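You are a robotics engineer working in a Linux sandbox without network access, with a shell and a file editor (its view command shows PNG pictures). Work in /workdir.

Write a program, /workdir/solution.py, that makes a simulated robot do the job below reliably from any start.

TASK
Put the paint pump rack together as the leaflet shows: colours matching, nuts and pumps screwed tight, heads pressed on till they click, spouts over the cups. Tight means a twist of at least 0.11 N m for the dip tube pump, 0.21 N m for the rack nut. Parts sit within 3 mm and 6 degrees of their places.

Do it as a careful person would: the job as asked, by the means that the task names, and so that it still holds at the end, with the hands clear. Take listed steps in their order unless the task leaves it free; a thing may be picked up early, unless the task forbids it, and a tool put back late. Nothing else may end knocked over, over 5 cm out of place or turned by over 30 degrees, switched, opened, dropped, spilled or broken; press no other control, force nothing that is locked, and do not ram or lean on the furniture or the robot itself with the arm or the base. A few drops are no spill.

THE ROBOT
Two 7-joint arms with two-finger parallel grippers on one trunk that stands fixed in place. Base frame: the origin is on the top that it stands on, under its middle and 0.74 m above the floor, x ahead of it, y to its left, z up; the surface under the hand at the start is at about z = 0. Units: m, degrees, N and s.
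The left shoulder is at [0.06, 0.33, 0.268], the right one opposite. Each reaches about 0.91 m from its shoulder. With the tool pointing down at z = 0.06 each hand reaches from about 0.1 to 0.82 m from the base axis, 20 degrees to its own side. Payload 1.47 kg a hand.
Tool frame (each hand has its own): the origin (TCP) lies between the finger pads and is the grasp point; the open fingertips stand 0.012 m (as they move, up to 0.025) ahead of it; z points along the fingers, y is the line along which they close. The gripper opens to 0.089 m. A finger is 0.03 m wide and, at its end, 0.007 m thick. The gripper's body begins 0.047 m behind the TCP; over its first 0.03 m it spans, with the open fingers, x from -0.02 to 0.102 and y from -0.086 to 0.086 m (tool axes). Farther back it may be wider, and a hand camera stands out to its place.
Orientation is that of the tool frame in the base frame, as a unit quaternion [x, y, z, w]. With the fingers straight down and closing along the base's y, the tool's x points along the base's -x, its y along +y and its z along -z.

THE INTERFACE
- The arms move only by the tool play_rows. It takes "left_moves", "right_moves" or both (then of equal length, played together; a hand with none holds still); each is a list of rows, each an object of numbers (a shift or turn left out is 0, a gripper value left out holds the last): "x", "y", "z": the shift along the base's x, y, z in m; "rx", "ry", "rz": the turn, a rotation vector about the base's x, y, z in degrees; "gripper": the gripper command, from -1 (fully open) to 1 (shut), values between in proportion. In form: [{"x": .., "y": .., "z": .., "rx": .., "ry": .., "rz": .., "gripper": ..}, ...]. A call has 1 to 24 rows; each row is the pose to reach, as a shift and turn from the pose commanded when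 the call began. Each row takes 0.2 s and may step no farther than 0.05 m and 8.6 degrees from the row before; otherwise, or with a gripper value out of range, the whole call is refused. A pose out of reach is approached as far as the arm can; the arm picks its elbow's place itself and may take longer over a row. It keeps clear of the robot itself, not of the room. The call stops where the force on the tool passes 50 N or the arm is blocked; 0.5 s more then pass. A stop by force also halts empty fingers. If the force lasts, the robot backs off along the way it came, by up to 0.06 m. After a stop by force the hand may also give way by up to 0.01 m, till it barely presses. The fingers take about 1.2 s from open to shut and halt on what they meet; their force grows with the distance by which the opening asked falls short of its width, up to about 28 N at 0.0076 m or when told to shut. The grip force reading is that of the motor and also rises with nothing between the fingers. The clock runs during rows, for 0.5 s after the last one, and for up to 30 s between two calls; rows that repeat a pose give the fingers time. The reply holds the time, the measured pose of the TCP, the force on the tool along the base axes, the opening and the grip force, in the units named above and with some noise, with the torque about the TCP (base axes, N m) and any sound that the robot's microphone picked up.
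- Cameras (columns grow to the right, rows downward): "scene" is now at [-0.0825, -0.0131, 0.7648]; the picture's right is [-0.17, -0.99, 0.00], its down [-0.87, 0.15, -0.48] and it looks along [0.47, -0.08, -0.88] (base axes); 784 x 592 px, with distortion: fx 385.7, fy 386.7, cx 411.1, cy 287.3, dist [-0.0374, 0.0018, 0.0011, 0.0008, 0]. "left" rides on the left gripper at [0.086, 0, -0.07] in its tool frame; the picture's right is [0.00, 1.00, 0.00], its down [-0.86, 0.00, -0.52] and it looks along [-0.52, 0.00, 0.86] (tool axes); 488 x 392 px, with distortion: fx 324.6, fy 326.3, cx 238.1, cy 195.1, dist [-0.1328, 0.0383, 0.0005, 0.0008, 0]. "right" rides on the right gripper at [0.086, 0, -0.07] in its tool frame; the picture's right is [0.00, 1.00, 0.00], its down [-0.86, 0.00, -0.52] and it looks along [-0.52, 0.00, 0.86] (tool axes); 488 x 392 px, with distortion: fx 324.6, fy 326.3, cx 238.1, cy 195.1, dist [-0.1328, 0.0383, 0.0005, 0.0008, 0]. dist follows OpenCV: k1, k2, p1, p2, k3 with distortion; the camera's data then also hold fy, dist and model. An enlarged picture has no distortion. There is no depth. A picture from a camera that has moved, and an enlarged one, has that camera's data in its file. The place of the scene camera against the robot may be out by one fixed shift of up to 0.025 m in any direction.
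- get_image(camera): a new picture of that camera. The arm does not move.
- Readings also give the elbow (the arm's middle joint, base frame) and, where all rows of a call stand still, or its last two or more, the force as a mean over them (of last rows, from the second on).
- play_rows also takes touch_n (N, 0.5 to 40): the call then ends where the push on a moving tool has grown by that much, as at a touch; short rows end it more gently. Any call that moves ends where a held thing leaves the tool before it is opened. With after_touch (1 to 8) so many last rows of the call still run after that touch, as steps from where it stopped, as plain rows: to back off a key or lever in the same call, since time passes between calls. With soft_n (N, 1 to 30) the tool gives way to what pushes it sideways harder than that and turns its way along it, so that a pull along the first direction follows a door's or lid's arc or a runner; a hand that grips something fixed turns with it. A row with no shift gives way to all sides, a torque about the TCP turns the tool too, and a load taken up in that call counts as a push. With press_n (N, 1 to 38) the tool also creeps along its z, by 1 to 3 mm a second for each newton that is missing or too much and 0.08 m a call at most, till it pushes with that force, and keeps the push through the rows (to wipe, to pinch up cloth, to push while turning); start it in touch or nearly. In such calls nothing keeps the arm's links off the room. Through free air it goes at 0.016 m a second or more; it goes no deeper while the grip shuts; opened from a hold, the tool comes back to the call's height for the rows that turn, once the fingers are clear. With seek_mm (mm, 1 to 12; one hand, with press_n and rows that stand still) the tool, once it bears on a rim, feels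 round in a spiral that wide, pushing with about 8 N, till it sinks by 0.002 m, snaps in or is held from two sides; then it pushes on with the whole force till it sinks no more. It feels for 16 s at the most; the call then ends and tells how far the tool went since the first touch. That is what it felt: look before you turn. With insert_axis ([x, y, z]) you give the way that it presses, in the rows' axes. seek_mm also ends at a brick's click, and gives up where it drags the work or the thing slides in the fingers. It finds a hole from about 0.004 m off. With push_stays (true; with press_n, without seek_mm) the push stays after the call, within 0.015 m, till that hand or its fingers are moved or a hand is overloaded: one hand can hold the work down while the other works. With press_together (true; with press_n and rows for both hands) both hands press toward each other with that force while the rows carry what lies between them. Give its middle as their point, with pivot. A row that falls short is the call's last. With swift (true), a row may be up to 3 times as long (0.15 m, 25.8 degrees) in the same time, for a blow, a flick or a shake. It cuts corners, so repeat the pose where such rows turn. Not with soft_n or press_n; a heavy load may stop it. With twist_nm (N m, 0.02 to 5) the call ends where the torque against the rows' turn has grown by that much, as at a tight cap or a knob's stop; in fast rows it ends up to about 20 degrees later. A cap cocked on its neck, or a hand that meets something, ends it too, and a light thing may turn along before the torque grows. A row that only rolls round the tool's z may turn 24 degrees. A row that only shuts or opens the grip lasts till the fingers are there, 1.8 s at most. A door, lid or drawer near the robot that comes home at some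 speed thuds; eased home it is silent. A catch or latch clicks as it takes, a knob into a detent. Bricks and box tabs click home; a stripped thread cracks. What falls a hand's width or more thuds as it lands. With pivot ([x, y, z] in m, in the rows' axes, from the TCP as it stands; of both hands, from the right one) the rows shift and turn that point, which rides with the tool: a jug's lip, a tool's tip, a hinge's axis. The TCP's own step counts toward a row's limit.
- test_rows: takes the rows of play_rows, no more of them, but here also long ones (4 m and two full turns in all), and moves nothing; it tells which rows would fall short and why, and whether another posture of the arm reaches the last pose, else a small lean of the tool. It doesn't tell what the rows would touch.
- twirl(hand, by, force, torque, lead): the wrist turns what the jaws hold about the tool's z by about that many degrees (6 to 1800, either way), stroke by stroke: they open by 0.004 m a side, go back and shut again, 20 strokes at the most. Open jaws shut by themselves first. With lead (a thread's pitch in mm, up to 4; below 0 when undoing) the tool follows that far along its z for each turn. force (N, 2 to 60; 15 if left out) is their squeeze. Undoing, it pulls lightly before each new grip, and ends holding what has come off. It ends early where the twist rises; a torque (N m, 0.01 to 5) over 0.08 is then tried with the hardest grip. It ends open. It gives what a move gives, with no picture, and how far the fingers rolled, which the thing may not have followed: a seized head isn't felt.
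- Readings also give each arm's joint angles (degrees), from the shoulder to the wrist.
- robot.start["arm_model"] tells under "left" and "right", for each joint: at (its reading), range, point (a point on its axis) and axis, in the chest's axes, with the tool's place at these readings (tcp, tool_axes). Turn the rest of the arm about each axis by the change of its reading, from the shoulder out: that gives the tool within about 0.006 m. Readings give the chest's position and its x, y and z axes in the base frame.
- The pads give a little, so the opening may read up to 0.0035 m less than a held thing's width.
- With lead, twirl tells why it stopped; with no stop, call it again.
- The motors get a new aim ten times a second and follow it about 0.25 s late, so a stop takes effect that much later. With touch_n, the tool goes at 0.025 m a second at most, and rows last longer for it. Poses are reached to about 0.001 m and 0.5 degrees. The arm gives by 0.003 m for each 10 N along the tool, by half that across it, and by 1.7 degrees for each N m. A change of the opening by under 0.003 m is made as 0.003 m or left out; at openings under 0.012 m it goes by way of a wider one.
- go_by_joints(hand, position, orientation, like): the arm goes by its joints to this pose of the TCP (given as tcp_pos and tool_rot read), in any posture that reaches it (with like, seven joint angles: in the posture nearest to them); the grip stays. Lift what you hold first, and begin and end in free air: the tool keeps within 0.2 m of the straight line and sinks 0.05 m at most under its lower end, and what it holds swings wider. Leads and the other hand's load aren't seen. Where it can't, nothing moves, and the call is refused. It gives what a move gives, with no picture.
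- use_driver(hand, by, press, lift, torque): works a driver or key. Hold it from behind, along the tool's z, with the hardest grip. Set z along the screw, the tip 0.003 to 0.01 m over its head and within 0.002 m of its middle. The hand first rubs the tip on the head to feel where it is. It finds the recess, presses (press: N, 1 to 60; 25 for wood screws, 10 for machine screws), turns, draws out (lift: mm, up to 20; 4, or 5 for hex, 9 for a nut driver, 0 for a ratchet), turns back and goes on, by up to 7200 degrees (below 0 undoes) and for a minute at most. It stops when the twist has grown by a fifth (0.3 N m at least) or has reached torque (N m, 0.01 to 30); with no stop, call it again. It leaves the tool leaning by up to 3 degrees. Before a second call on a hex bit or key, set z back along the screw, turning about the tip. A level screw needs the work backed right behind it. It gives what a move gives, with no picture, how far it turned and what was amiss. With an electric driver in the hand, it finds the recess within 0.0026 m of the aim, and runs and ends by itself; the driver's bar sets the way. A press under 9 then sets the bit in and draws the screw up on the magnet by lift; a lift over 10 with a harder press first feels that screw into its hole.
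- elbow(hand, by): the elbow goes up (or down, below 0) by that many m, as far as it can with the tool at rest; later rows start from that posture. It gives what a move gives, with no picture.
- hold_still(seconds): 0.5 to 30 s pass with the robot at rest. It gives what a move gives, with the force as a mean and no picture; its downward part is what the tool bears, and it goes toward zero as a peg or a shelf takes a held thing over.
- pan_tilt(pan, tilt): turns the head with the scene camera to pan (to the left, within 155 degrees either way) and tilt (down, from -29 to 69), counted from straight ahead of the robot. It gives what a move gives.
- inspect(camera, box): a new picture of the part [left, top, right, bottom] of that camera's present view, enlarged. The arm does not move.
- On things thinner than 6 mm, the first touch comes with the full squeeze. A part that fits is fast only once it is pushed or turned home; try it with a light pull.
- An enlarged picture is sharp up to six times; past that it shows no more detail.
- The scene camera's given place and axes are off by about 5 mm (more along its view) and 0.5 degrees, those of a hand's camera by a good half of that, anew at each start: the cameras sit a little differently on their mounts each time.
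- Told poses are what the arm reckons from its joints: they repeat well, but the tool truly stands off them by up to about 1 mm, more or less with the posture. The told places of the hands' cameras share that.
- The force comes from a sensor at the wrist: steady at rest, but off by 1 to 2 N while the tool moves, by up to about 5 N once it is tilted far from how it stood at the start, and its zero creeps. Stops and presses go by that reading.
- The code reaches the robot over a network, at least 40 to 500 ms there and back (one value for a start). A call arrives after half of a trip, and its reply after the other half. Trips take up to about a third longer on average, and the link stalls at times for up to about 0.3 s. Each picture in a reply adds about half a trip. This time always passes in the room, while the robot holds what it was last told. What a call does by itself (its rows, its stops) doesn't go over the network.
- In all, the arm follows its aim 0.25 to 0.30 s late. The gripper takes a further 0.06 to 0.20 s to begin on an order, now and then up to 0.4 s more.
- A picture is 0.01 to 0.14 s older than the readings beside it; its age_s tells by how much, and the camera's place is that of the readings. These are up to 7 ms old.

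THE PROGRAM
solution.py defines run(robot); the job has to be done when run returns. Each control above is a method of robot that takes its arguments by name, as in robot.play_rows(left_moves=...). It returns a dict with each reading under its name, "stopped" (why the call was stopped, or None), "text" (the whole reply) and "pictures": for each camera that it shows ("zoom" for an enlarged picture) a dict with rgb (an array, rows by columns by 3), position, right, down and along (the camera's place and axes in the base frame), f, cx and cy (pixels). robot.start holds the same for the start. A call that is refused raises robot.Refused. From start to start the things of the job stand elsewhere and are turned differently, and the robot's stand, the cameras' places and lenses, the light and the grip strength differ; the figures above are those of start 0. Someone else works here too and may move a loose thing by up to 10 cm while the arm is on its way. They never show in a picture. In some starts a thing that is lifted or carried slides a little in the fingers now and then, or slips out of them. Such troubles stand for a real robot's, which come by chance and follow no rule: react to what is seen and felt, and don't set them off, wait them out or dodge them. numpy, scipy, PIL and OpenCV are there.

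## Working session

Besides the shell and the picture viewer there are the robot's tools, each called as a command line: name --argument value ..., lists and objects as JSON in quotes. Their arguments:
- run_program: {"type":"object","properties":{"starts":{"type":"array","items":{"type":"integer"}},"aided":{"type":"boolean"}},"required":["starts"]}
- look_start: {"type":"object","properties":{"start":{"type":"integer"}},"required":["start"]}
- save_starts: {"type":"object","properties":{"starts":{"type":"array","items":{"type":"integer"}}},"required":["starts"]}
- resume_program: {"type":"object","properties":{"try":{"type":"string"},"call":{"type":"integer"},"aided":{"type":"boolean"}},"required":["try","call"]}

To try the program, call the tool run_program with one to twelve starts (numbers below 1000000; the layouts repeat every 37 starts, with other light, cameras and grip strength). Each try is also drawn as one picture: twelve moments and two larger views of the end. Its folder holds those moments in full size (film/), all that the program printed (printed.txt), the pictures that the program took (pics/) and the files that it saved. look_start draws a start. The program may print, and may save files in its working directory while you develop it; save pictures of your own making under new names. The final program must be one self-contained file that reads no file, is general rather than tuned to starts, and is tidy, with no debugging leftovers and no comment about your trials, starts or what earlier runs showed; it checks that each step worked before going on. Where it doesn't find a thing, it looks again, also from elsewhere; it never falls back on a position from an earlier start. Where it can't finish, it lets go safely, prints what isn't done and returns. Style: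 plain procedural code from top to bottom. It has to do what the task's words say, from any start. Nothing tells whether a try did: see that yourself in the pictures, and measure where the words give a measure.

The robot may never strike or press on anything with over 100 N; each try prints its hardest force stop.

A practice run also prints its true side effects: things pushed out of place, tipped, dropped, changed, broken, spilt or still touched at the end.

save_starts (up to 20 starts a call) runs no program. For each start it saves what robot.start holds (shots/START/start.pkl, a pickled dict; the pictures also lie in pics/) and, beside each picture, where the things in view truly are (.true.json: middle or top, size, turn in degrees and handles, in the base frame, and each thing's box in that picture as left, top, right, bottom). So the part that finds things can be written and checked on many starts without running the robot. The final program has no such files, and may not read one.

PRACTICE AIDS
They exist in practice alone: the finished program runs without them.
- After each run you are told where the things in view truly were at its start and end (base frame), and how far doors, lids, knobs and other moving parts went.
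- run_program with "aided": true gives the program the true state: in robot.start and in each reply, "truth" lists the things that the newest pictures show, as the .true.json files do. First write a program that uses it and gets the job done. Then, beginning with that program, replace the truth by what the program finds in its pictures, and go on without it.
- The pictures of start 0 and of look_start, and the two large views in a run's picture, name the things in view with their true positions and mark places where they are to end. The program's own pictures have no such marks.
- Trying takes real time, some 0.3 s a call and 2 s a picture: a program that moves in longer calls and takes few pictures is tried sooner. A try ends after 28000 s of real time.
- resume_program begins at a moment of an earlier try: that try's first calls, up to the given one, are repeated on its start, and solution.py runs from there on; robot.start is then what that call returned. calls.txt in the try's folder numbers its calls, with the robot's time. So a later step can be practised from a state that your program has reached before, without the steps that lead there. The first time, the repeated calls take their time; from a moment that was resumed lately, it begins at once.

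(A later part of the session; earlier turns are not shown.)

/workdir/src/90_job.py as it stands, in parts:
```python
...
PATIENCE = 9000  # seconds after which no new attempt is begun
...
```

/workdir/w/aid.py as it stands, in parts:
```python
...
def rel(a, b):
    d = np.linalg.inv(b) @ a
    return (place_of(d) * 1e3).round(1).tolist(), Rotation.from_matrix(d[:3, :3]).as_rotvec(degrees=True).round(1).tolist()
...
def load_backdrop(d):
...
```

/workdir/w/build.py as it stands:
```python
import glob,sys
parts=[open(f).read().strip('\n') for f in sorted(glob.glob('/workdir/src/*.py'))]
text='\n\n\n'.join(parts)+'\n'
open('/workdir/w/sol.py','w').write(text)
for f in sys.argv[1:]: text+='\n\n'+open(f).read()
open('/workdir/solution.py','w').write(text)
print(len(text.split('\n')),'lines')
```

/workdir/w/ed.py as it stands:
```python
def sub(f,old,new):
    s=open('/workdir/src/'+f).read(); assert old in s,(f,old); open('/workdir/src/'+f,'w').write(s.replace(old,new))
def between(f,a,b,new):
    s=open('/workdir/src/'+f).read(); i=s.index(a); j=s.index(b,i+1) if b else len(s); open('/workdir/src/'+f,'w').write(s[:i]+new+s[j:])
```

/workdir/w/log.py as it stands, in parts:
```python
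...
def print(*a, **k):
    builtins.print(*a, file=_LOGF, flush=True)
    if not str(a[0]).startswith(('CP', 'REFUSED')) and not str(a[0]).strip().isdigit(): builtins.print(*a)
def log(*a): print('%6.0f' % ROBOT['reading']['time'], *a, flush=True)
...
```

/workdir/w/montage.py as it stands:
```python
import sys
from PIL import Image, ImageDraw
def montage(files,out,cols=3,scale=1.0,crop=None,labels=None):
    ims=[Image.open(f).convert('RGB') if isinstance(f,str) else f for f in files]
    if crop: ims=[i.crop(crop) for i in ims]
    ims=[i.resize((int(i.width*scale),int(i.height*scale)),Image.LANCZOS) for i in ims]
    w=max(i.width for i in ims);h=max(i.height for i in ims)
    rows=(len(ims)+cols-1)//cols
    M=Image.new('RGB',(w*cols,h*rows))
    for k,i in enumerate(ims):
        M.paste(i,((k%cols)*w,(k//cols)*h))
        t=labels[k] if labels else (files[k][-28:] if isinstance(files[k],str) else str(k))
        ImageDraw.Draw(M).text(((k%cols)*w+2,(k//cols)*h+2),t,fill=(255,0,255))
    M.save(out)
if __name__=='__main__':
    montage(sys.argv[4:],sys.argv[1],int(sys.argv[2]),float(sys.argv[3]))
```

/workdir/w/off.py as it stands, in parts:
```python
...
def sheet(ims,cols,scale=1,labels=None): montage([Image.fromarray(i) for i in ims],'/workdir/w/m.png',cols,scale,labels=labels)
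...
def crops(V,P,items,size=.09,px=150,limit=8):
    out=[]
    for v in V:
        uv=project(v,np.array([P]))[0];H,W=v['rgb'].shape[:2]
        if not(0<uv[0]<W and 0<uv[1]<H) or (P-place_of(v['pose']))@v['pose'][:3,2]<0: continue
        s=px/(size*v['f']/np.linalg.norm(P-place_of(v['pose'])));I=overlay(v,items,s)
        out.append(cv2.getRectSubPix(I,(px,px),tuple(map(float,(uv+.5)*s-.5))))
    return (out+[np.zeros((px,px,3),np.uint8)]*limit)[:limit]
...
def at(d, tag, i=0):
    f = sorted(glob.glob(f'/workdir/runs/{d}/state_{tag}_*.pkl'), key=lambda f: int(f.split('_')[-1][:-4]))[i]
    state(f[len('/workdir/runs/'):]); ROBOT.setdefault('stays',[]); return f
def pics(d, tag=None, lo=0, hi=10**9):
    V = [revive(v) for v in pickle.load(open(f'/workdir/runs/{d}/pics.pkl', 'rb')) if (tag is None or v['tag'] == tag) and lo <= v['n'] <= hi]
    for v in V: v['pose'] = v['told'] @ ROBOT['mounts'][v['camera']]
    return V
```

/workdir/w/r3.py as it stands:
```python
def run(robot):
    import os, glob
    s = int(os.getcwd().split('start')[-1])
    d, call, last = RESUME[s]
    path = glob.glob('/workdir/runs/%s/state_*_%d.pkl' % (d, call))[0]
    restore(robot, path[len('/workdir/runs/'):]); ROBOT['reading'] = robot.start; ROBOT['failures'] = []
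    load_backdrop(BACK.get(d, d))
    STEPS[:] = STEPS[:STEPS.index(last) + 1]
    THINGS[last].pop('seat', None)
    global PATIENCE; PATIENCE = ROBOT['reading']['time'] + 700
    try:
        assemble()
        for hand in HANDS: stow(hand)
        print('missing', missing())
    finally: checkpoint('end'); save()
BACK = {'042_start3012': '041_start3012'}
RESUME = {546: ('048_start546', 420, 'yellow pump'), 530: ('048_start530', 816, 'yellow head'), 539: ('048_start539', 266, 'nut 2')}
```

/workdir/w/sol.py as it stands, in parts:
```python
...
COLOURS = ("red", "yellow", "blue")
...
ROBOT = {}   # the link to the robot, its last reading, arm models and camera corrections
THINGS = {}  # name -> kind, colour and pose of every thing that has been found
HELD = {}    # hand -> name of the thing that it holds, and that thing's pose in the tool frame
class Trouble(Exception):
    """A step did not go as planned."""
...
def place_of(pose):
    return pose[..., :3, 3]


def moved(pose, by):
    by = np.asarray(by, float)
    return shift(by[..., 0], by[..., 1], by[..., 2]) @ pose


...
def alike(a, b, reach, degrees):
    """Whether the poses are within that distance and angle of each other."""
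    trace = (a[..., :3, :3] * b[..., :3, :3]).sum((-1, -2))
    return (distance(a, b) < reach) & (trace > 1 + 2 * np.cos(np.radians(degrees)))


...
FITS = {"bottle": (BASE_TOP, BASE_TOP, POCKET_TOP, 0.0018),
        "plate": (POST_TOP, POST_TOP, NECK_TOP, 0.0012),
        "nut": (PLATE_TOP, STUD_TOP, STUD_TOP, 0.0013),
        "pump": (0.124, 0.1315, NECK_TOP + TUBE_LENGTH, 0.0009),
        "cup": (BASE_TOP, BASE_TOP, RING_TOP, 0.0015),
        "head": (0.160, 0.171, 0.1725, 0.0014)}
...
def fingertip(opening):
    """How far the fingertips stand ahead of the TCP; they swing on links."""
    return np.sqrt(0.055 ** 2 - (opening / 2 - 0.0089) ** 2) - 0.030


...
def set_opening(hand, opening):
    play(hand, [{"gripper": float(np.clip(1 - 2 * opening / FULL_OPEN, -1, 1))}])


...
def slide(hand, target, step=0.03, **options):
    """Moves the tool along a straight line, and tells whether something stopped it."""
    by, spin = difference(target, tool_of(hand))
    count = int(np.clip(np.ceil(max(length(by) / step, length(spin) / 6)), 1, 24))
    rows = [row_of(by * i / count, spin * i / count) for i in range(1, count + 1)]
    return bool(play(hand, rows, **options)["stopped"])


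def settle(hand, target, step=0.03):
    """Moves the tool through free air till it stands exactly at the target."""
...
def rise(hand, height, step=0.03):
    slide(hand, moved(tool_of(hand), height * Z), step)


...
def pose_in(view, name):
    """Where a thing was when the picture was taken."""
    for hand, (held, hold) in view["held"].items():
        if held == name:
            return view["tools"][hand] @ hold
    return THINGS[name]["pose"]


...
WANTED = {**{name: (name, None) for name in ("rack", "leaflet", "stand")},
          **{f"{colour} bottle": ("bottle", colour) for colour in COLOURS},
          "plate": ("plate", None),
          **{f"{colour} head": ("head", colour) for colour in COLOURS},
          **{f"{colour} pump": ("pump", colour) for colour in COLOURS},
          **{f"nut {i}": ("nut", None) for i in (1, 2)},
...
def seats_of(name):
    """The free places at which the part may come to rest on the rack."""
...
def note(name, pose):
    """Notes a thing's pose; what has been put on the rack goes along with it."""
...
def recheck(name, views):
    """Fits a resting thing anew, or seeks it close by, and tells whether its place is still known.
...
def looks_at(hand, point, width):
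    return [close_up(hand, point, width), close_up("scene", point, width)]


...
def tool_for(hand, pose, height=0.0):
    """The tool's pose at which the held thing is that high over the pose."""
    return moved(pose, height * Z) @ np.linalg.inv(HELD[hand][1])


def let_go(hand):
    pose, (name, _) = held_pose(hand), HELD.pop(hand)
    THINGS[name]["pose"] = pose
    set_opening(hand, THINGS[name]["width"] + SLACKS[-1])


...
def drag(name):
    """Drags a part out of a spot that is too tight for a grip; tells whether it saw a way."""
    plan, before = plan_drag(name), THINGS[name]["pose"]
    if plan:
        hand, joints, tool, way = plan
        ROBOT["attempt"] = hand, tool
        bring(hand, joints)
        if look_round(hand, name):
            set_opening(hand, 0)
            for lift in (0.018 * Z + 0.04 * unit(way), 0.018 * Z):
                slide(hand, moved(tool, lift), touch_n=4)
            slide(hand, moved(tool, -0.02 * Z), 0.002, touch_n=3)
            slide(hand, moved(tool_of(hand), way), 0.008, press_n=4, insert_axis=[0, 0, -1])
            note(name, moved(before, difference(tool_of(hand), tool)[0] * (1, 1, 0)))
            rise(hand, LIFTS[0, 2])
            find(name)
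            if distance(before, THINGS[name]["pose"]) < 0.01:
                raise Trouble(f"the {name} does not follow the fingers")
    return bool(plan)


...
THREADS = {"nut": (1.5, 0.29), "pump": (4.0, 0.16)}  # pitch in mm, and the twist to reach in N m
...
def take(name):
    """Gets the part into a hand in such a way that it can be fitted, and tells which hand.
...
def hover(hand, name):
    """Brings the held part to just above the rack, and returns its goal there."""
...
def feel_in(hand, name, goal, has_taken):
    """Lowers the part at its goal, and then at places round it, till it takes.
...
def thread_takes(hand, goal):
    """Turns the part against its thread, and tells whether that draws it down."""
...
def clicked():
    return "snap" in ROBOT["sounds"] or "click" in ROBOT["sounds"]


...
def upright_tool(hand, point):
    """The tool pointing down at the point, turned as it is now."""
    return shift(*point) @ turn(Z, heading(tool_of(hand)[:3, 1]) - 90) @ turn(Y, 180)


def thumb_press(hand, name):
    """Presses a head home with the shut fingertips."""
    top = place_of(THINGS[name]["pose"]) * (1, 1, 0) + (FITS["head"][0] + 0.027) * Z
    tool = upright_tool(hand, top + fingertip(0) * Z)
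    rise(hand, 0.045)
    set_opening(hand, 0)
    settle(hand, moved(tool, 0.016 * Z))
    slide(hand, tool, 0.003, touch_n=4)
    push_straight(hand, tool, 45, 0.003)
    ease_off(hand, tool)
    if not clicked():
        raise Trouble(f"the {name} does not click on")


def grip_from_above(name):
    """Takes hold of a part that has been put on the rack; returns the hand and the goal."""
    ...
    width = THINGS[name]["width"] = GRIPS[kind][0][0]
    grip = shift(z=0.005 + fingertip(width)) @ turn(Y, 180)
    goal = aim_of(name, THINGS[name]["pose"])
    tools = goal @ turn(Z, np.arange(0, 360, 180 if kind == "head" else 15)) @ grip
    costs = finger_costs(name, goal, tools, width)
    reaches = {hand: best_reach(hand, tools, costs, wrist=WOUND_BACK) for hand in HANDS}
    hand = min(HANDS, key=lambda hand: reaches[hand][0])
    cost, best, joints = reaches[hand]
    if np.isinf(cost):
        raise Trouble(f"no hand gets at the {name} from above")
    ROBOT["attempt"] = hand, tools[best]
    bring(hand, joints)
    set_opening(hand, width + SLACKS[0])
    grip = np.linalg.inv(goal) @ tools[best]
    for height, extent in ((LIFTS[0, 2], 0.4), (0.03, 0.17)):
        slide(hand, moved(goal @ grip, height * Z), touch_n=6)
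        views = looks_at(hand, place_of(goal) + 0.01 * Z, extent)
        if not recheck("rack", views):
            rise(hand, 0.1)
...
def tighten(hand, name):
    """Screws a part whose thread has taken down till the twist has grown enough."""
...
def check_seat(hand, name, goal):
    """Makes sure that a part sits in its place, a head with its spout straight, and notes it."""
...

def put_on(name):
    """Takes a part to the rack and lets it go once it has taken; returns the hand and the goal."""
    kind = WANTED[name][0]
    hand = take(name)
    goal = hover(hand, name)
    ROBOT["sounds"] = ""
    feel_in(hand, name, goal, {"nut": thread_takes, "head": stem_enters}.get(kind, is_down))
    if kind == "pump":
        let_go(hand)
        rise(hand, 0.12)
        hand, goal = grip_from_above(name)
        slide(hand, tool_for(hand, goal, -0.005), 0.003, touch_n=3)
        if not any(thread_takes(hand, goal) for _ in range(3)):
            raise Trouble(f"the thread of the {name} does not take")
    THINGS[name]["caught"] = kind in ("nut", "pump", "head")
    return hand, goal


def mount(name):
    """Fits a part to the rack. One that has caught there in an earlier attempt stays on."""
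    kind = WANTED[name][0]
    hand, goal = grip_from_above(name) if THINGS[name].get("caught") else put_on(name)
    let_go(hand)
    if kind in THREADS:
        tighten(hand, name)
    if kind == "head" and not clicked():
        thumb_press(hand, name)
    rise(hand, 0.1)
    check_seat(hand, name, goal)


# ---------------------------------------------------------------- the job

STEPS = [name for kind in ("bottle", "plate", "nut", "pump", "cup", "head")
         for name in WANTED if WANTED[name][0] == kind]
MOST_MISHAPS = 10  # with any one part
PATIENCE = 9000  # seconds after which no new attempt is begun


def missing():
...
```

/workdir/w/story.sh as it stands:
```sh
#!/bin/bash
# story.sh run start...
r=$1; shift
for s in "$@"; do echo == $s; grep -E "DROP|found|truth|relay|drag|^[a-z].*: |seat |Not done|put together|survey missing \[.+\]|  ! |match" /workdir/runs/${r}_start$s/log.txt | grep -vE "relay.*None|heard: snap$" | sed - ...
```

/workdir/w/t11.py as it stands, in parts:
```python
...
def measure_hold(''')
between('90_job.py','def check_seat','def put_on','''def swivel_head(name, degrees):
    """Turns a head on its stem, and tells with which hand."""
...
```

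View /workdir/runs/055_start612/film.png

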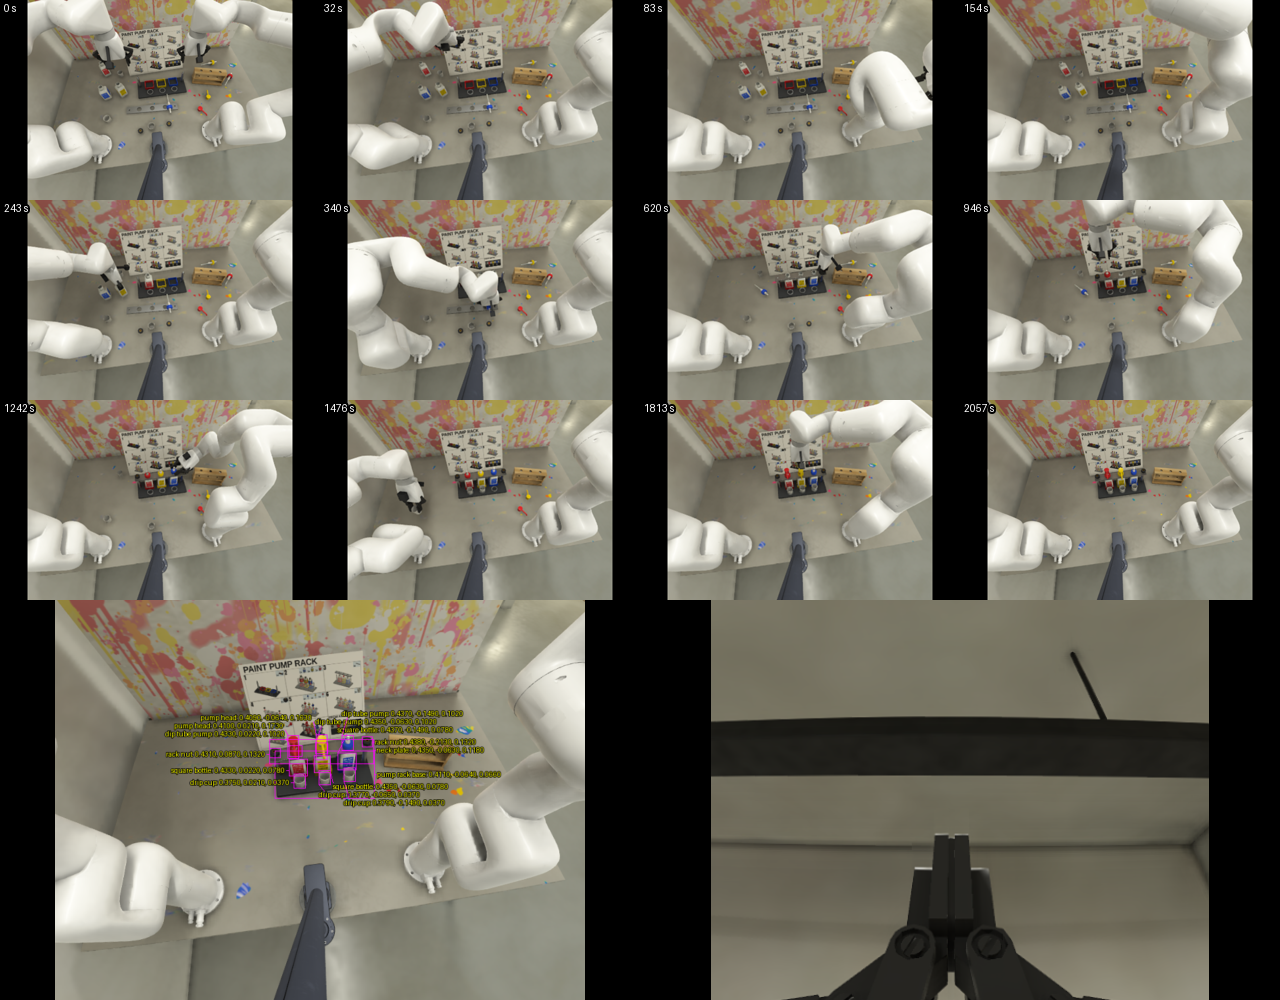

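```bash
cd /workdir/w; cat > t1.py <<'E'
from off import *
import off
d='055_start612'
at(d,'yellow_head',0)
V=pics(d,None,690,1060)
print(len(V),[(v['n'],v['camera'][0]) for v in V])
t=THINGS['yellow head']
P=place_of(THINGS['yellow pump']['pose'])+0.055*Z
ims=[];labels=[]
for v in V[:16]:
    items=[(t,pose_in(v,'yellow head'))] if v['held'] else []
    Q=place_of(items[0][1])+0.01*Z if items else P
    c=crops([v],Q,items,0.13,300,1)[0]
    ims.append(c);labels.append('%d %s'%(v['n'],v['camera'][0]))
sheet(ims,4,1,labels)
E
timeout 300 python3 t1.py
```

```text
18 [(700, 'r'), (701, 's'), (703, 'r'), (704, 's'), (706, 'r'), (707, 's'), (902, 'l'), (903, 's'), (905, 'l'), (906, 's'), (956, 'r'), (957, 's'), (959, 'r'), (960, 's'), (1006, 'l'), (1007, 's'), (1009, 'l'), (1010, 's')]
```

View /workdir/w/m.png

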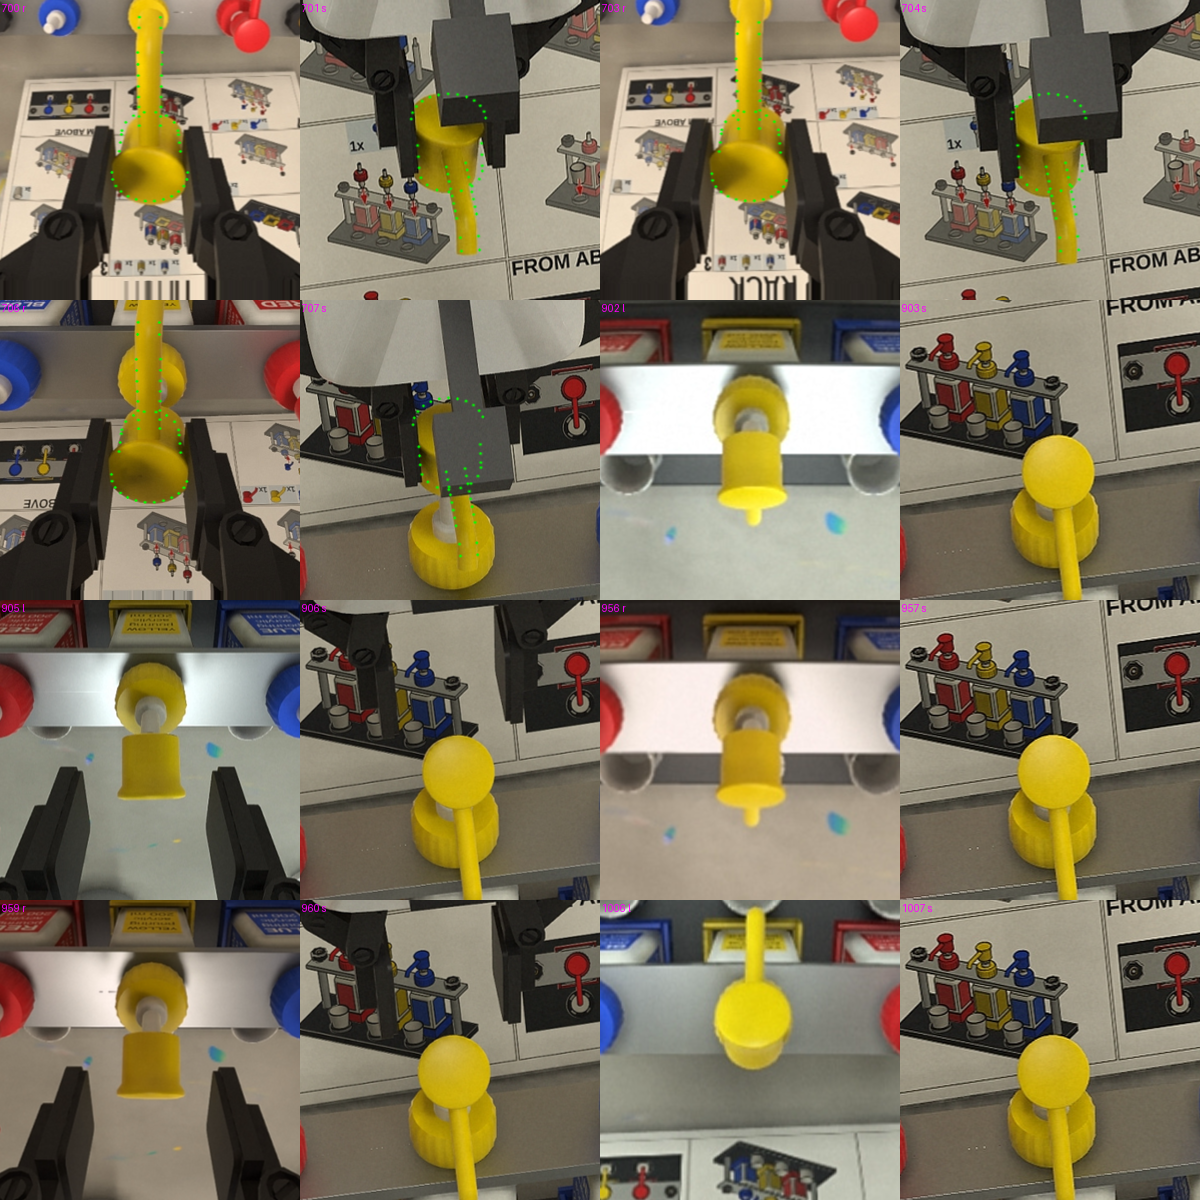

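```bash
cd /workdir/w; cat > t2.py <<'E'
import glob,re,numpy as np,collections
tot=collections.Counter()
for f in sorted(glob.glob('/workdir/runs/0[45]*_start*/log.txt')):
    if f.split('/')[-2][:3] not in ('040','043','048','054','055'): continue
    part=None;ev=[]
    def flush():
        if part and 'head' in part and any(e[0]=='enter' for e in ev):
            holds=[e[1] for e in ev if e[0]=='hold']
            d=np.sum(holds,0) if holds else np.zeros(6)
            fails=sum(1 for e in ev if e[0]=='enter' and not e[1])
            thumb=any(e[0]=='enter' and e[1] and not e[2] for e in ev)
            tot['n']+=1; tot['thumb']+=thumb
            if fails or thumb or np.linalg.norm(d[:3])>2.5 or abs(d[4])>4: print(f.split('/')[-2],part,d.round(1),'fails',fails,'thumb',thumb,[e[3] for e in ev if e[0]=='enter' and e[1]])
    for l in open(f):
        if l.startswith('CP'):
            flush(); part=l.split()[1]; ev=[]; continue
        nums=[float(x) for x in re.findall(r'-?\d+\.\d+',l)]
        if ' plan ' in l and 'None' not in l: ev=[]
        if ' hold ' in l: ev.append(('hold',nums[1:7]))
        if 'stem_enters' in l: ev.append(('enter','True' in l,'snap' in l,nums[:3]))
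print(tot)
E
python3 t2.py
```

```text
043_start420 red_head [ 1.2  1.9  5.5  1.1 16.3 -2.1] fails 2 thumb True [[0.3, -1.3, -18.6]]
043_start429 red_head [-2.3  1.   2.8  1.   2.   0. ] fails 0 thumb False [[0.2, 0.3, -10.9]]
054_start587 yellow_head [ 2.2  1.2  4.9  0.2 16.7  0.2] fails 0 thumb True [[-1.1, 1.4, -25.6]]
055_start612 yellow_head [-7.1 -0.5 -4.2 -0.8 -1.5  0.6] fails 9 thumb True [[0.0, 0.9, -17.1]]
Counter({'n': 130, 'thumb': 3})
```

```bash
cd /workdir/w; ./story.sh 055 595 597 598 599 618 621 | grep -v "match\|SEAT" | cut -c1-125 | head -90
```

```text
== 595
 187 ! in row 3 (right hand): the held thing left the tool
red bottle: the red bottle is not between the fingers as it should be
 261 found red bottle [0.13 0.17 0. ] [ 0. -0. 1.]
 1252 plan blue head relay z 0.000 tilt 0 ('left', 2.9, 0.014, 0.029, 'lean', 0)
REFUSED go_by_joints it found no way there; nothing moved
 1477 ! in row 1 (left hand): the held thing left the tool
cup 1: the cup 1 is not between the fingers as it should be
 1557 found cup 1 [ 0.249 0.374 -0. ] [-0. -0. 1.]
 1804 plan yellow head relay z 0.000 tilt 0 ('right', 2.2, 0.014, 0.029, 'lean', 45, 'way', [0.03, 0.0, 0.03])
 1889 ! go_by_joints heard: thud | stopped (right hand): the held thing left the tool
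yellow head: the right arm was stopped: stopped (right hand): the held thing left the tool
 1982 found yellow head [0.043 0.164 0.026] [-0. 0. -1.]
 1997 plan yellow head relay z 0.015 tilt 90 ('right', 4.6, 0.014, 0.026, 'lean', 135)
REFUSED go_by_joints it found no way there; nothing moved
 2064 plan yellow head relay z 0.002 tilt 25 ('right', 7.0, 0.014, 0.008, 'lean', 80)
 2143 ! play_rows right hand out of reach, approached as far as the arm can: row 4 (row 4: the arm is stretched; short by 0.0
The rack is put together.
== 597
 297 plan blue pump relay z 0.019 tilt 90 ('left', 3.4, 0.014, 0.038, 'lean', 90)
 1476 ! play_rows heard: thud | stopped in row 4 (left hand): the held thing left the tool
cup 3: the cup 3 is not between the fingers as it should be
 1526 found cup 3 [0.527 0.587 0.016] [0.43 0.89 0.11]
 1557 plan cup 3 relay z 0.020 tilt 90 ('left', 1.0, 0.014, 0.038, 'lean', 90)
 1611 plan cup 3 relay z 0.000 tilt 0 ('right', 2.8, 0.014, 0.038, 'lean', 60)
The rack is put together.
== 598
 350 ! go_by_joints heard: thud | stopped (left hand): the held thing left the tool
nut 1: the left arm was stopped: stopped (left hand): the held thing left the tool
 425 found nut 1 [0.411 0.338 0. ] [0. 0. 1.]
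 425 plan nut 1 relay z 0.000 tilt 0 ('left', 2.4, 0.014, 0.03, 'lean', 30)
 465 ! go_by_joints heard: thud | stopped (left hand): the held thing left the tool
nut 1: the left arm was stopped: stopped (left hand): the held thing left the tool
 525 found nut 1 [ 0.318 -0.105 0.014] [0.2 0.98 0.05]
 525 plan nut 1 relay z 0.000 tilt 0 ('right', 8.6, 0.007, 0.03, 'lean', 60, 'way', [0.0, 0.03, 0.03])
REFUSED go_by_joints it found no way there; nothing moved
cup 2: the cup 2 is not between the fingers as it should be
 1593 found cup 2 [0.2 0.48 0. ] [ 0. -0. 1.]
The rack is put together.
== 599
REFUSED go_by_joints it found no way there; nothing moved
 288 ! in row 2 (right hand): the held thing left the tool
plate: the plate is not between the fingers as it should be
REFUSED go_by_joints it found no way there; nothing moved
 364 found plate [0.275 0.264 0. ] [-0.01 -0. 1. ]
 1466 plan yellow head relay z 0.000 tilt 0 ('right', 3.0, 0.014, 0.029, 'lean', 15)
The rack is put together.
== 618
 825 plan red pump relay z 0.019 tilt 90 ('right', 9.8, 0.014, 0.038, 'lean', 30, 'way', [0.03, 0.0, 0.03])
 840 plan red pump relay z 0.019 tilt 90 ('right', 8.2, 0.014, 0.0054, 'lean', 45, 'way', [0.001, -0.03, 0.002])
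 855 ! in row 5 (right hand): touch
red pump: something is in the way above the red pump
 858 plan red pump relay z 0.019 tilt 90 ('right', 8.7, 0.014, 0.0054, 'lean', 45, 'way', [0.03, 0.0, 0.03])
REFUSED go_by_joints it found no way there; nothing moved
 1550 plan red head relay z 0.000 tilt 0 ('left', 1.0, 0.014, 0.029, 'lean', 15)
 1751 plan blue head relay z 0.000 tilt 0 ('left', 5.9, 0.014, 0.029, 'lean', 45)
The rack is put together.
== 621
REFUSED go_by_joints it found no way there; nothing moved
 194 ! go_by_joints heard: thud | stopped (left hand): the held thing left the tool
red bottle: the left arm was stopped: stopped (left hand): the held thing left the tool
 249 found red bottle [0.332 0.457 0.031] [0.14 0.99 0.01]
 249 plan blue bottle relay z 0.000 tilt 0 ('left', 0.4, 0.014, 0.052, 'lean', 0)
 306 drag red bottle ('left', array([-0.039, 0.007, 0. ]))
 383 found red bottle [0.298 0.462 0.026] [ 0.18 0.98 -0.02]
 383 plan red bottle relay z 0.000 tilt 0 ('left', 3.7, 0.014, 0.052, 'lean', 75)
REFUSED go_by_joints it found no way there; nothing moved
 573 plan red pump relay z 0.019 tilt 90 ('left', 5.6, 0.014, 0.038, 'lean', 105)
 890 plan nut 2 relay z 0.000 tilt 0 ('left', 2.3, 0.014, 0.03, 'lean', 45, 'way', [0.03, 0.0, 0.03])
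 1316 plan yellow pump relay z 0.019 tilt 90 ('right', 4.3, 0.014, 0.038, 'lean', 120)
The rack is put together.
```

```bash
cd /workdir/w; cat > e1.py <<'E'
from ed import *
between('90_job.py','def thumb_press(','    set_opening(hand, 0)\n    settle(hand, moved(tool, 0.016','''def thumb_press(hand, name, goal):
    """Presses a head home with the shut fingertips, unless it sits cocked on its stem."""
    note(name, moved(goal, -0.005 * Z))
    rise(hand, 0.06)
    known = recheck(name, looks_at(hand, place_of(goal), 0.2))
    if not known or not alike(THINGS[name]["pose"], goal, 0.014, 12):
        raise Trouble(f"the {name} does not sit straight on its stem")
    top = place_of(goal) * (1, 1, 0) + (FITS["head"][0] + 0.027) * Z
    tool = upright_tool(hand, top + fingertip(0) * Z)
''')
sub('90_job.py','''    if np.isinf(cost):
        raise Trouble(f"no hand gets''','''    if np.isinf(cost):
        ROBOT["failures"].clear()
        raise Trouble(f"no hand gets''')
between('90_job.py','def put_on(','# ---------------------------------------------------------------- the job','''def put_on(name):
    """Takes a part to the rack and lets it go once it has taken; returns the hand and the goal."""
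    kind = WANTED[name][0]
    hand = take(name)
    grip = HELD[hand][1]
    goal = hover(hand, name)
    if kind == "head" and not alike(grip, HELD[hand][1], 0.004, 8):
        ROBOT["attempt"] = None
        raise Trouble(f"the {name} has slid too far in the fingers to be pressed on")
    ROBOT["sounds"] = ""
    feel_in(hand, name, goal, {"nut": thread_takes, "head": stem_enters}.get(kind, is_down))
    if kind == "pump":
        let_go(hand)
        rise(hand, 0.12)
        hand, goal = grip_from_above(name)
        slide(hand, tool_for(hand, goal, -0.005), 0.003, touch_n=3)
        if not any(thread_takes(hand, goal) for _ in range(3)):
            raise Trouble(f"the thread of the {name} does not take")
    let_go(hand)
    if kind == "head" and not clicked():
        thumb_press(hand, name, goal)
    THINGS[name]["caught"] = kind in ("nut", "pump", "head")
    return hand, goal


def mount(name):
    """Fits a part to the rack. One that has caught there in an earlier attempt stays on."""
    if THINGS[name].get("caught"):
        hand, goal = grip_from_above(name)
        let_go(hand)
    else:
        hand, goal = put_on(name)
    if WANTED[name][0] in THREADS:
        tighten(hand, name)
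    rise(hand, 0.1)
    check_seat(hand, name, goal)


''')
E
python3 e1.py; python3 build.py aid.py log.py; grep -n -A18 "^def thumb_press" sol.py
cat > t1.py <<'E'
from off import *
import off
d='055_start612'
at(d,'yellow_head',1); load_backdrop(d)
goal=seats_of('yellow head')[0]
for lo in (902,905,956,959,1006,1009):
    V=pics(d,None,lo,lo+1)
    note('yellow head',moved(goal,-0.005*Z)); k=recheck('yellow head',V)
    print(lo,k,rel(THINGS['yellow head']['pose'],goal),alike(THINGS['yellow head']['pose'],goal,0.014,12))
for d in ('055_start596','055_start597','054_start587'):
  for c in COLOURS:
    n=c+' head'
    at(d,n.replace(' ','_'),-1); load_backdrop(d)
    goal=seats_of(n)[0]
    V=[v for v in pics(d,n) if not v['held']][-2:]
    note(n,moved(goal,-0.005*Z)); k=recheck(n,V)
    print(d,n,k,rel(THINGS[n]['pose'],goal),alike(THINGS[n]['pose'],goal,0.014,12))
E
timeout 550 python3 t1.py
```

```text
2546 lines
2144:def thumb_press(hand, name, goal):
2145-    """Presses a head home with the shut fingertips, unless it sits cocked on its stem."""
2146-    note(name, moved(goal, -0.005 * Z))
2147-    rise(hand, 0.06)
2148-    known = recheck(name, looks_at(hand, place_of(goal), 0.2))
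2149-    if not known or not alike(THINGS[name]["pose"], goal, 0.014, 12):
2150-        raise Trouble(f"the {name} does not sit straight on its stem")
2151-    top = place_of(goal) * (1, 1, 0) + (FITS["head"][0] + 0.027) * Z
2152-    tool = upright_tool(hand, top + fingertip(0) * Z)
2153-    set_opening(hand, 0)
2154-    settle(hand, moved(tool, 0.016 * Z))
2155-    slide(hand, tool, 0.003, touch_n=4)
2156-    push_straight(hand, tool, 45, 0.003)
2157-    ease_off(hand, tool)
2158-    if not clicked():
2159-        raise Trouble(f"the {name} does not click on")
2160-
2161-
2162-def grip_from_above(name):
902 True ([0.8, -0.4, -3.2], [-0.9, 43.9, 0.6]) False
905 True ([1.5, -0.8, -2.3], [-1.3, 41.1, 1.1]) False
956 None ([0.0, 0.0, -5.0], [0.0, 0.0, 0.0]) True
959 None ([0.0, 0.0, -5.0], [0.0, 0.0, 0.0]) True
1006 True ([0.6, -2.7, -1.1], [-1.0, 44.8, 0.2]) False
1009 True ([0.8, -1.2, -6.9], [2.1, 35.2, -2.7]) False
055_start596 red head True ([0.6, -0.8, -10.1], [-0.5, -0.4, 0.1]) True
055_start596 yellow head True ([0.4, 0.1, -11.2], [-0.3, -2.6, 0.2]) True
055_start596 blue head True ([-0.4, -0.8, -8.2], [-2.7, -2.1, 0.1]) True
055_start597 red head True ([0.4, 0.6, -10.0], [1.6, -2.3, -1.1]) True
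055_start597 yellow head True ([-0.0, -1.1, -11.4], [-0.4, -0.1, 0.3]) True
055_start597 blue head True ([0.6, -0.1, -10.1], [-0.3, -2.3, -0.0]) True
054_start587 red head True ([-0.1, 0.2, -10.3], [0.0, 2.1, 0.0]) True
054_start587 yellow head True ([2.3, -0.5, -13.6], [0.3, -2.5, -0.2]) True
054_start587 blue head True ([-2.3, 1.6, -9.1], [4.1, -0.3, 0.1]) True
```

```bash
cd /workdir/w; python3 - <<'E'
from ed import *
sub('90_job.py','goal, 0.014, 12)','goal, 0.016, 12)')
s=open('r3.py').read()
s=s.replace("RESUME = {","RESUME = {612: ('055_start612', 895, 'blue head'), ").replace("    global PATIENCE","    if s == 612: THINGS['yellow head']['caught'] = False; note('yellow head', moved(seats_of('yellow head')[0], -0.005 * Z))\n    global PATIENCE")
open('r3.py','w').write(s)
E
python3 build.py aid.py log.py r3.py; ls ../runs/055_start612/ | head -40; sed -n '892,898p' ../runs/055_start612/calls.txt | cut -c1-150
```

```text
2566 lines
calls.txt
film
film.png
log.txt
pics
pics.pkl
printed.txt
solution.py
state_blue_bottle_145.pkl
state_blue_pump_461.pkl
state_cup_1_523.pkl
state_cup_2_556.pkl
state_cup_3_593.pkl
state_end_1056.pkl
state_nut_1_239.pkl
state_nut_2_290.pkl
state_plate_178.pkl
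state_recover_1053.pkl
state_recover_1054.pkl
state_recover_894.pkl
state_recover_948.pkl
state_recover_998.pkl
state_red_bottle_76.pkl
state_red_head_627.pkl
state_red_pump_339.pkl
state_survey_76.pkl
state_yellow_bottle_112.pkl
state_yellow_head_1054.pkl
state_yellow_head_677.pkl
state_yellow_head_895.pkl
state_yellow_head_949.pkl
state_yellow_head_999.pkl
state_yellow_pump_400.pkl
892 1824.4 s play_rows
893 1825.6 s play_rows
894 1826.7 s play_rows
895 1829.9 s play_rows
896 1832.8 s go_by_joints
897 1835.3 s go_by_joints
898 1838.2 s go_by_joints
```

resume_program --try "055_start612" --call 895

```text
start 612: the program ran to its end; ended at 2067 s after 152 calls; force stops 0; side effects: none; picture: runs/056_start612/film.png
truly, at the start (base frame, m): pump rack base middle [0.411, -0.064, 0.066], turned -89.0 degrees; square bottle middle [0.601, 0.343, 0.061], turned -64.0 degrees; drip cup middle [0.567, 0.233, 0.02], turned 53.0 degrees; square bottle middle [0.4, 0.212, 0.061], turned 124.0 degrees; drip cup middle [0.131, 0.03, 0.02], turned -20.0 degrees; square bottle middle [0.391, 0.32, 0.061], turned 17.0 degrees; drip cup middle [0.215, 0.298, 0.02], turned 102.0 degrees; neck plate middle [0.258, 0.017, 0.004], turned -92.0 degrees; dip tube pump middle [0.414, -0.568, 0.019], turned 138.0 degrees; pump head middle [0.189, -0.305, 0.014], turned -56.0 degrees; dip tube pump middle [0.587, -0.469, 0.019], turned 9.0 degrees; pump head middle [0.308, -0.374, 0.014], turned 81.0 degrees; dip tube pump middle [0.271, -0.094, 0.027], turned 2.0 degrees; rack nut middle [0.117, 0.098, 0.01], turned -125.0 degrees; rack nut middle [0.137, -0.076, 0.01], turned 108.0 degrees; drying stand middle [0.435, -0.407, 0.054], turned -103.0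 degrees
truly, at the end (base frame, m): pump rack base middle [0.411, -0.064, 0.066], turned -89.0 degrees; square bottle middle [0.432, 0.022, 0.078], turned -178.0 degrees; drip cup middle [0.375, 0.021, 0.037], turned 54.0 degrees; square bottle middle [0.434, -0.063, 0.078], turned 92.0 degrees; drip cup middle [0.376, -0.065, 0.037], turned -169.0 degrees; square bottle middle [0.436, -0.148, 0.078], turned -88.0 degrees; drip cup middle [0.379, -0.149, 0.037], turned -62.0 degrees; neck plate middle [0.435, -0.063, 0.118], turned -89.0 degrees; dip tube pump middle [0.432, 0.022, 0.102], turned -174.0 degrees; pump head middle [0.409, 0.021, 0.173], turned -89.0 degrees; dip tube pump middle [0.434, -0.063, 0.102], turned 109.0 degrees; pump head middle [0.411, -0.064, 0.174], turned -88.0 degrees; dip tube pump middle [0.436, -0.148, 0.102], turned -87.0 degrees; pump head middle [0.413, -0.149, 0.174], turned -89.0 degrees; rack nut middle [0.438, -0.213, 0.132], turned -119.0 degrees; rack nut middle [0.431, 0.087, 0.132], turned -87.0 degrees
missing []
```

```bash
cd /workdir/w; grep -v "None cpu" ../runs/056_start612/log.txt | cut -c1-170 | head -40; python3 build.py aid.py log.py; awk 'length>100 {print FILENAME": "FNR}' ../src/*.py
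```

```text
CP yellow_head 895 t 1829.9 real 1829
  1830  plan yellow head  ('left', 0.8, 0.014, 0.029, 'lean', 0, 'way', [-0.0, -0.0, 0.03]) cpu 0.1
  1844    match yellow head 2 0.60 ([0.433, -0.063, 0.168], 44)
  1844   recheck yellow head True ([0.9, -0.6, 1.8], [-1.4, 43.7, 0.6])
  1844  plan yellow head  ('left', 1.5, 0.014, 0.029, 'lean', 0, 'way', [0.0, 0.0, 0.03]) cpu 0.1
  1853   recheck yellow head True ([1.7, -0.4, -2.5], [-0.3, -0.0, -0.1])
  1861   recheck yellow head True ([-3.5, -0.0, 3.1], [0.3, 4.7, 0.5])
  1879   hold 0.72 ([-0.8, -0.0, -0.5], [0.1, 0.2, -0.1]) w 0.0283
  1886   hold 0.76 ([-0.1, 0.0, 0.6], [0.1, 0.1, -0.1]) w 0.0283
  1906   push False [0.6, 0.2, 5.6] F [2.2, 1.3, 20.7]
  1912   ! play_rows heard: snap
  1912   push True [-0.1, 0.2, 10.7] F [2.8, 0.3, 23.3]
  1916   stem_enters True [0.8, -1.2, -10.2] F [4.4, 0.7, 3.3] w 0.0283  snap
  1919   seat yellow head ([0.1, 0.0, -1.2], [-0.6, 0.1, 0.3]) score 0.70 seen 2.30
CP blue_head 956 t 1919.2 real 1968
  1919  plan blue head relay z 0.000 tilt 0 ('right', 1.6, 0.014, 0.029, 'lean', 45, 'way', [0.0, 0.0, 0.03]) cpu 2.0
  1948   recheck blue head True ([2.3, -0.2, 0.0], [0.0, 0.0, 0.3])
  1964   set_down blue head
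  1969   hold 0.66 ([1.1, -0.1, 0.6], [-0.3, -0.2, 0.6]) w 0.0288
  1982   recheck blue head True ([-2.9, -0.0, 0.0], [0.0, 0.0, 0.2])
  1982  plan blue head  ('left', 1.4, 0.014, 0.029, 'lean', 0, 'way', [0.0, 0.0, 0.03]) cpu 0.3
  2025   hold 0.67 ([0.1, -0.2, 0.2], [-0.1, 0.2, -0.8]) w 0.0283
  2032   hold 0.70 ([-0.2, -0.1, 0.2], [0.1, 0.2, 0.3]) w 0.0283
  2054   push False [0.6, 0.2, 6.3] F [-0.7, 1.5, 19.5]
  2055   ! play_rows heard: snap
  2055   push True [-0.2, -0.0, 10.4] F [2.1, -0.5, 16.5]
  2059   stem_enters True [0.5, -1.2, -10.0] F [2.3, 0.2, 3.9] w 0.0283  snap
  2062   seat blue head ([0.2, -0.1, 0.4], [-0.7, -0.2, 0.0]) score 0.67 seen 2.27
missing []
CP end 1047 t 2066.8 real 2131
2546 lines
```

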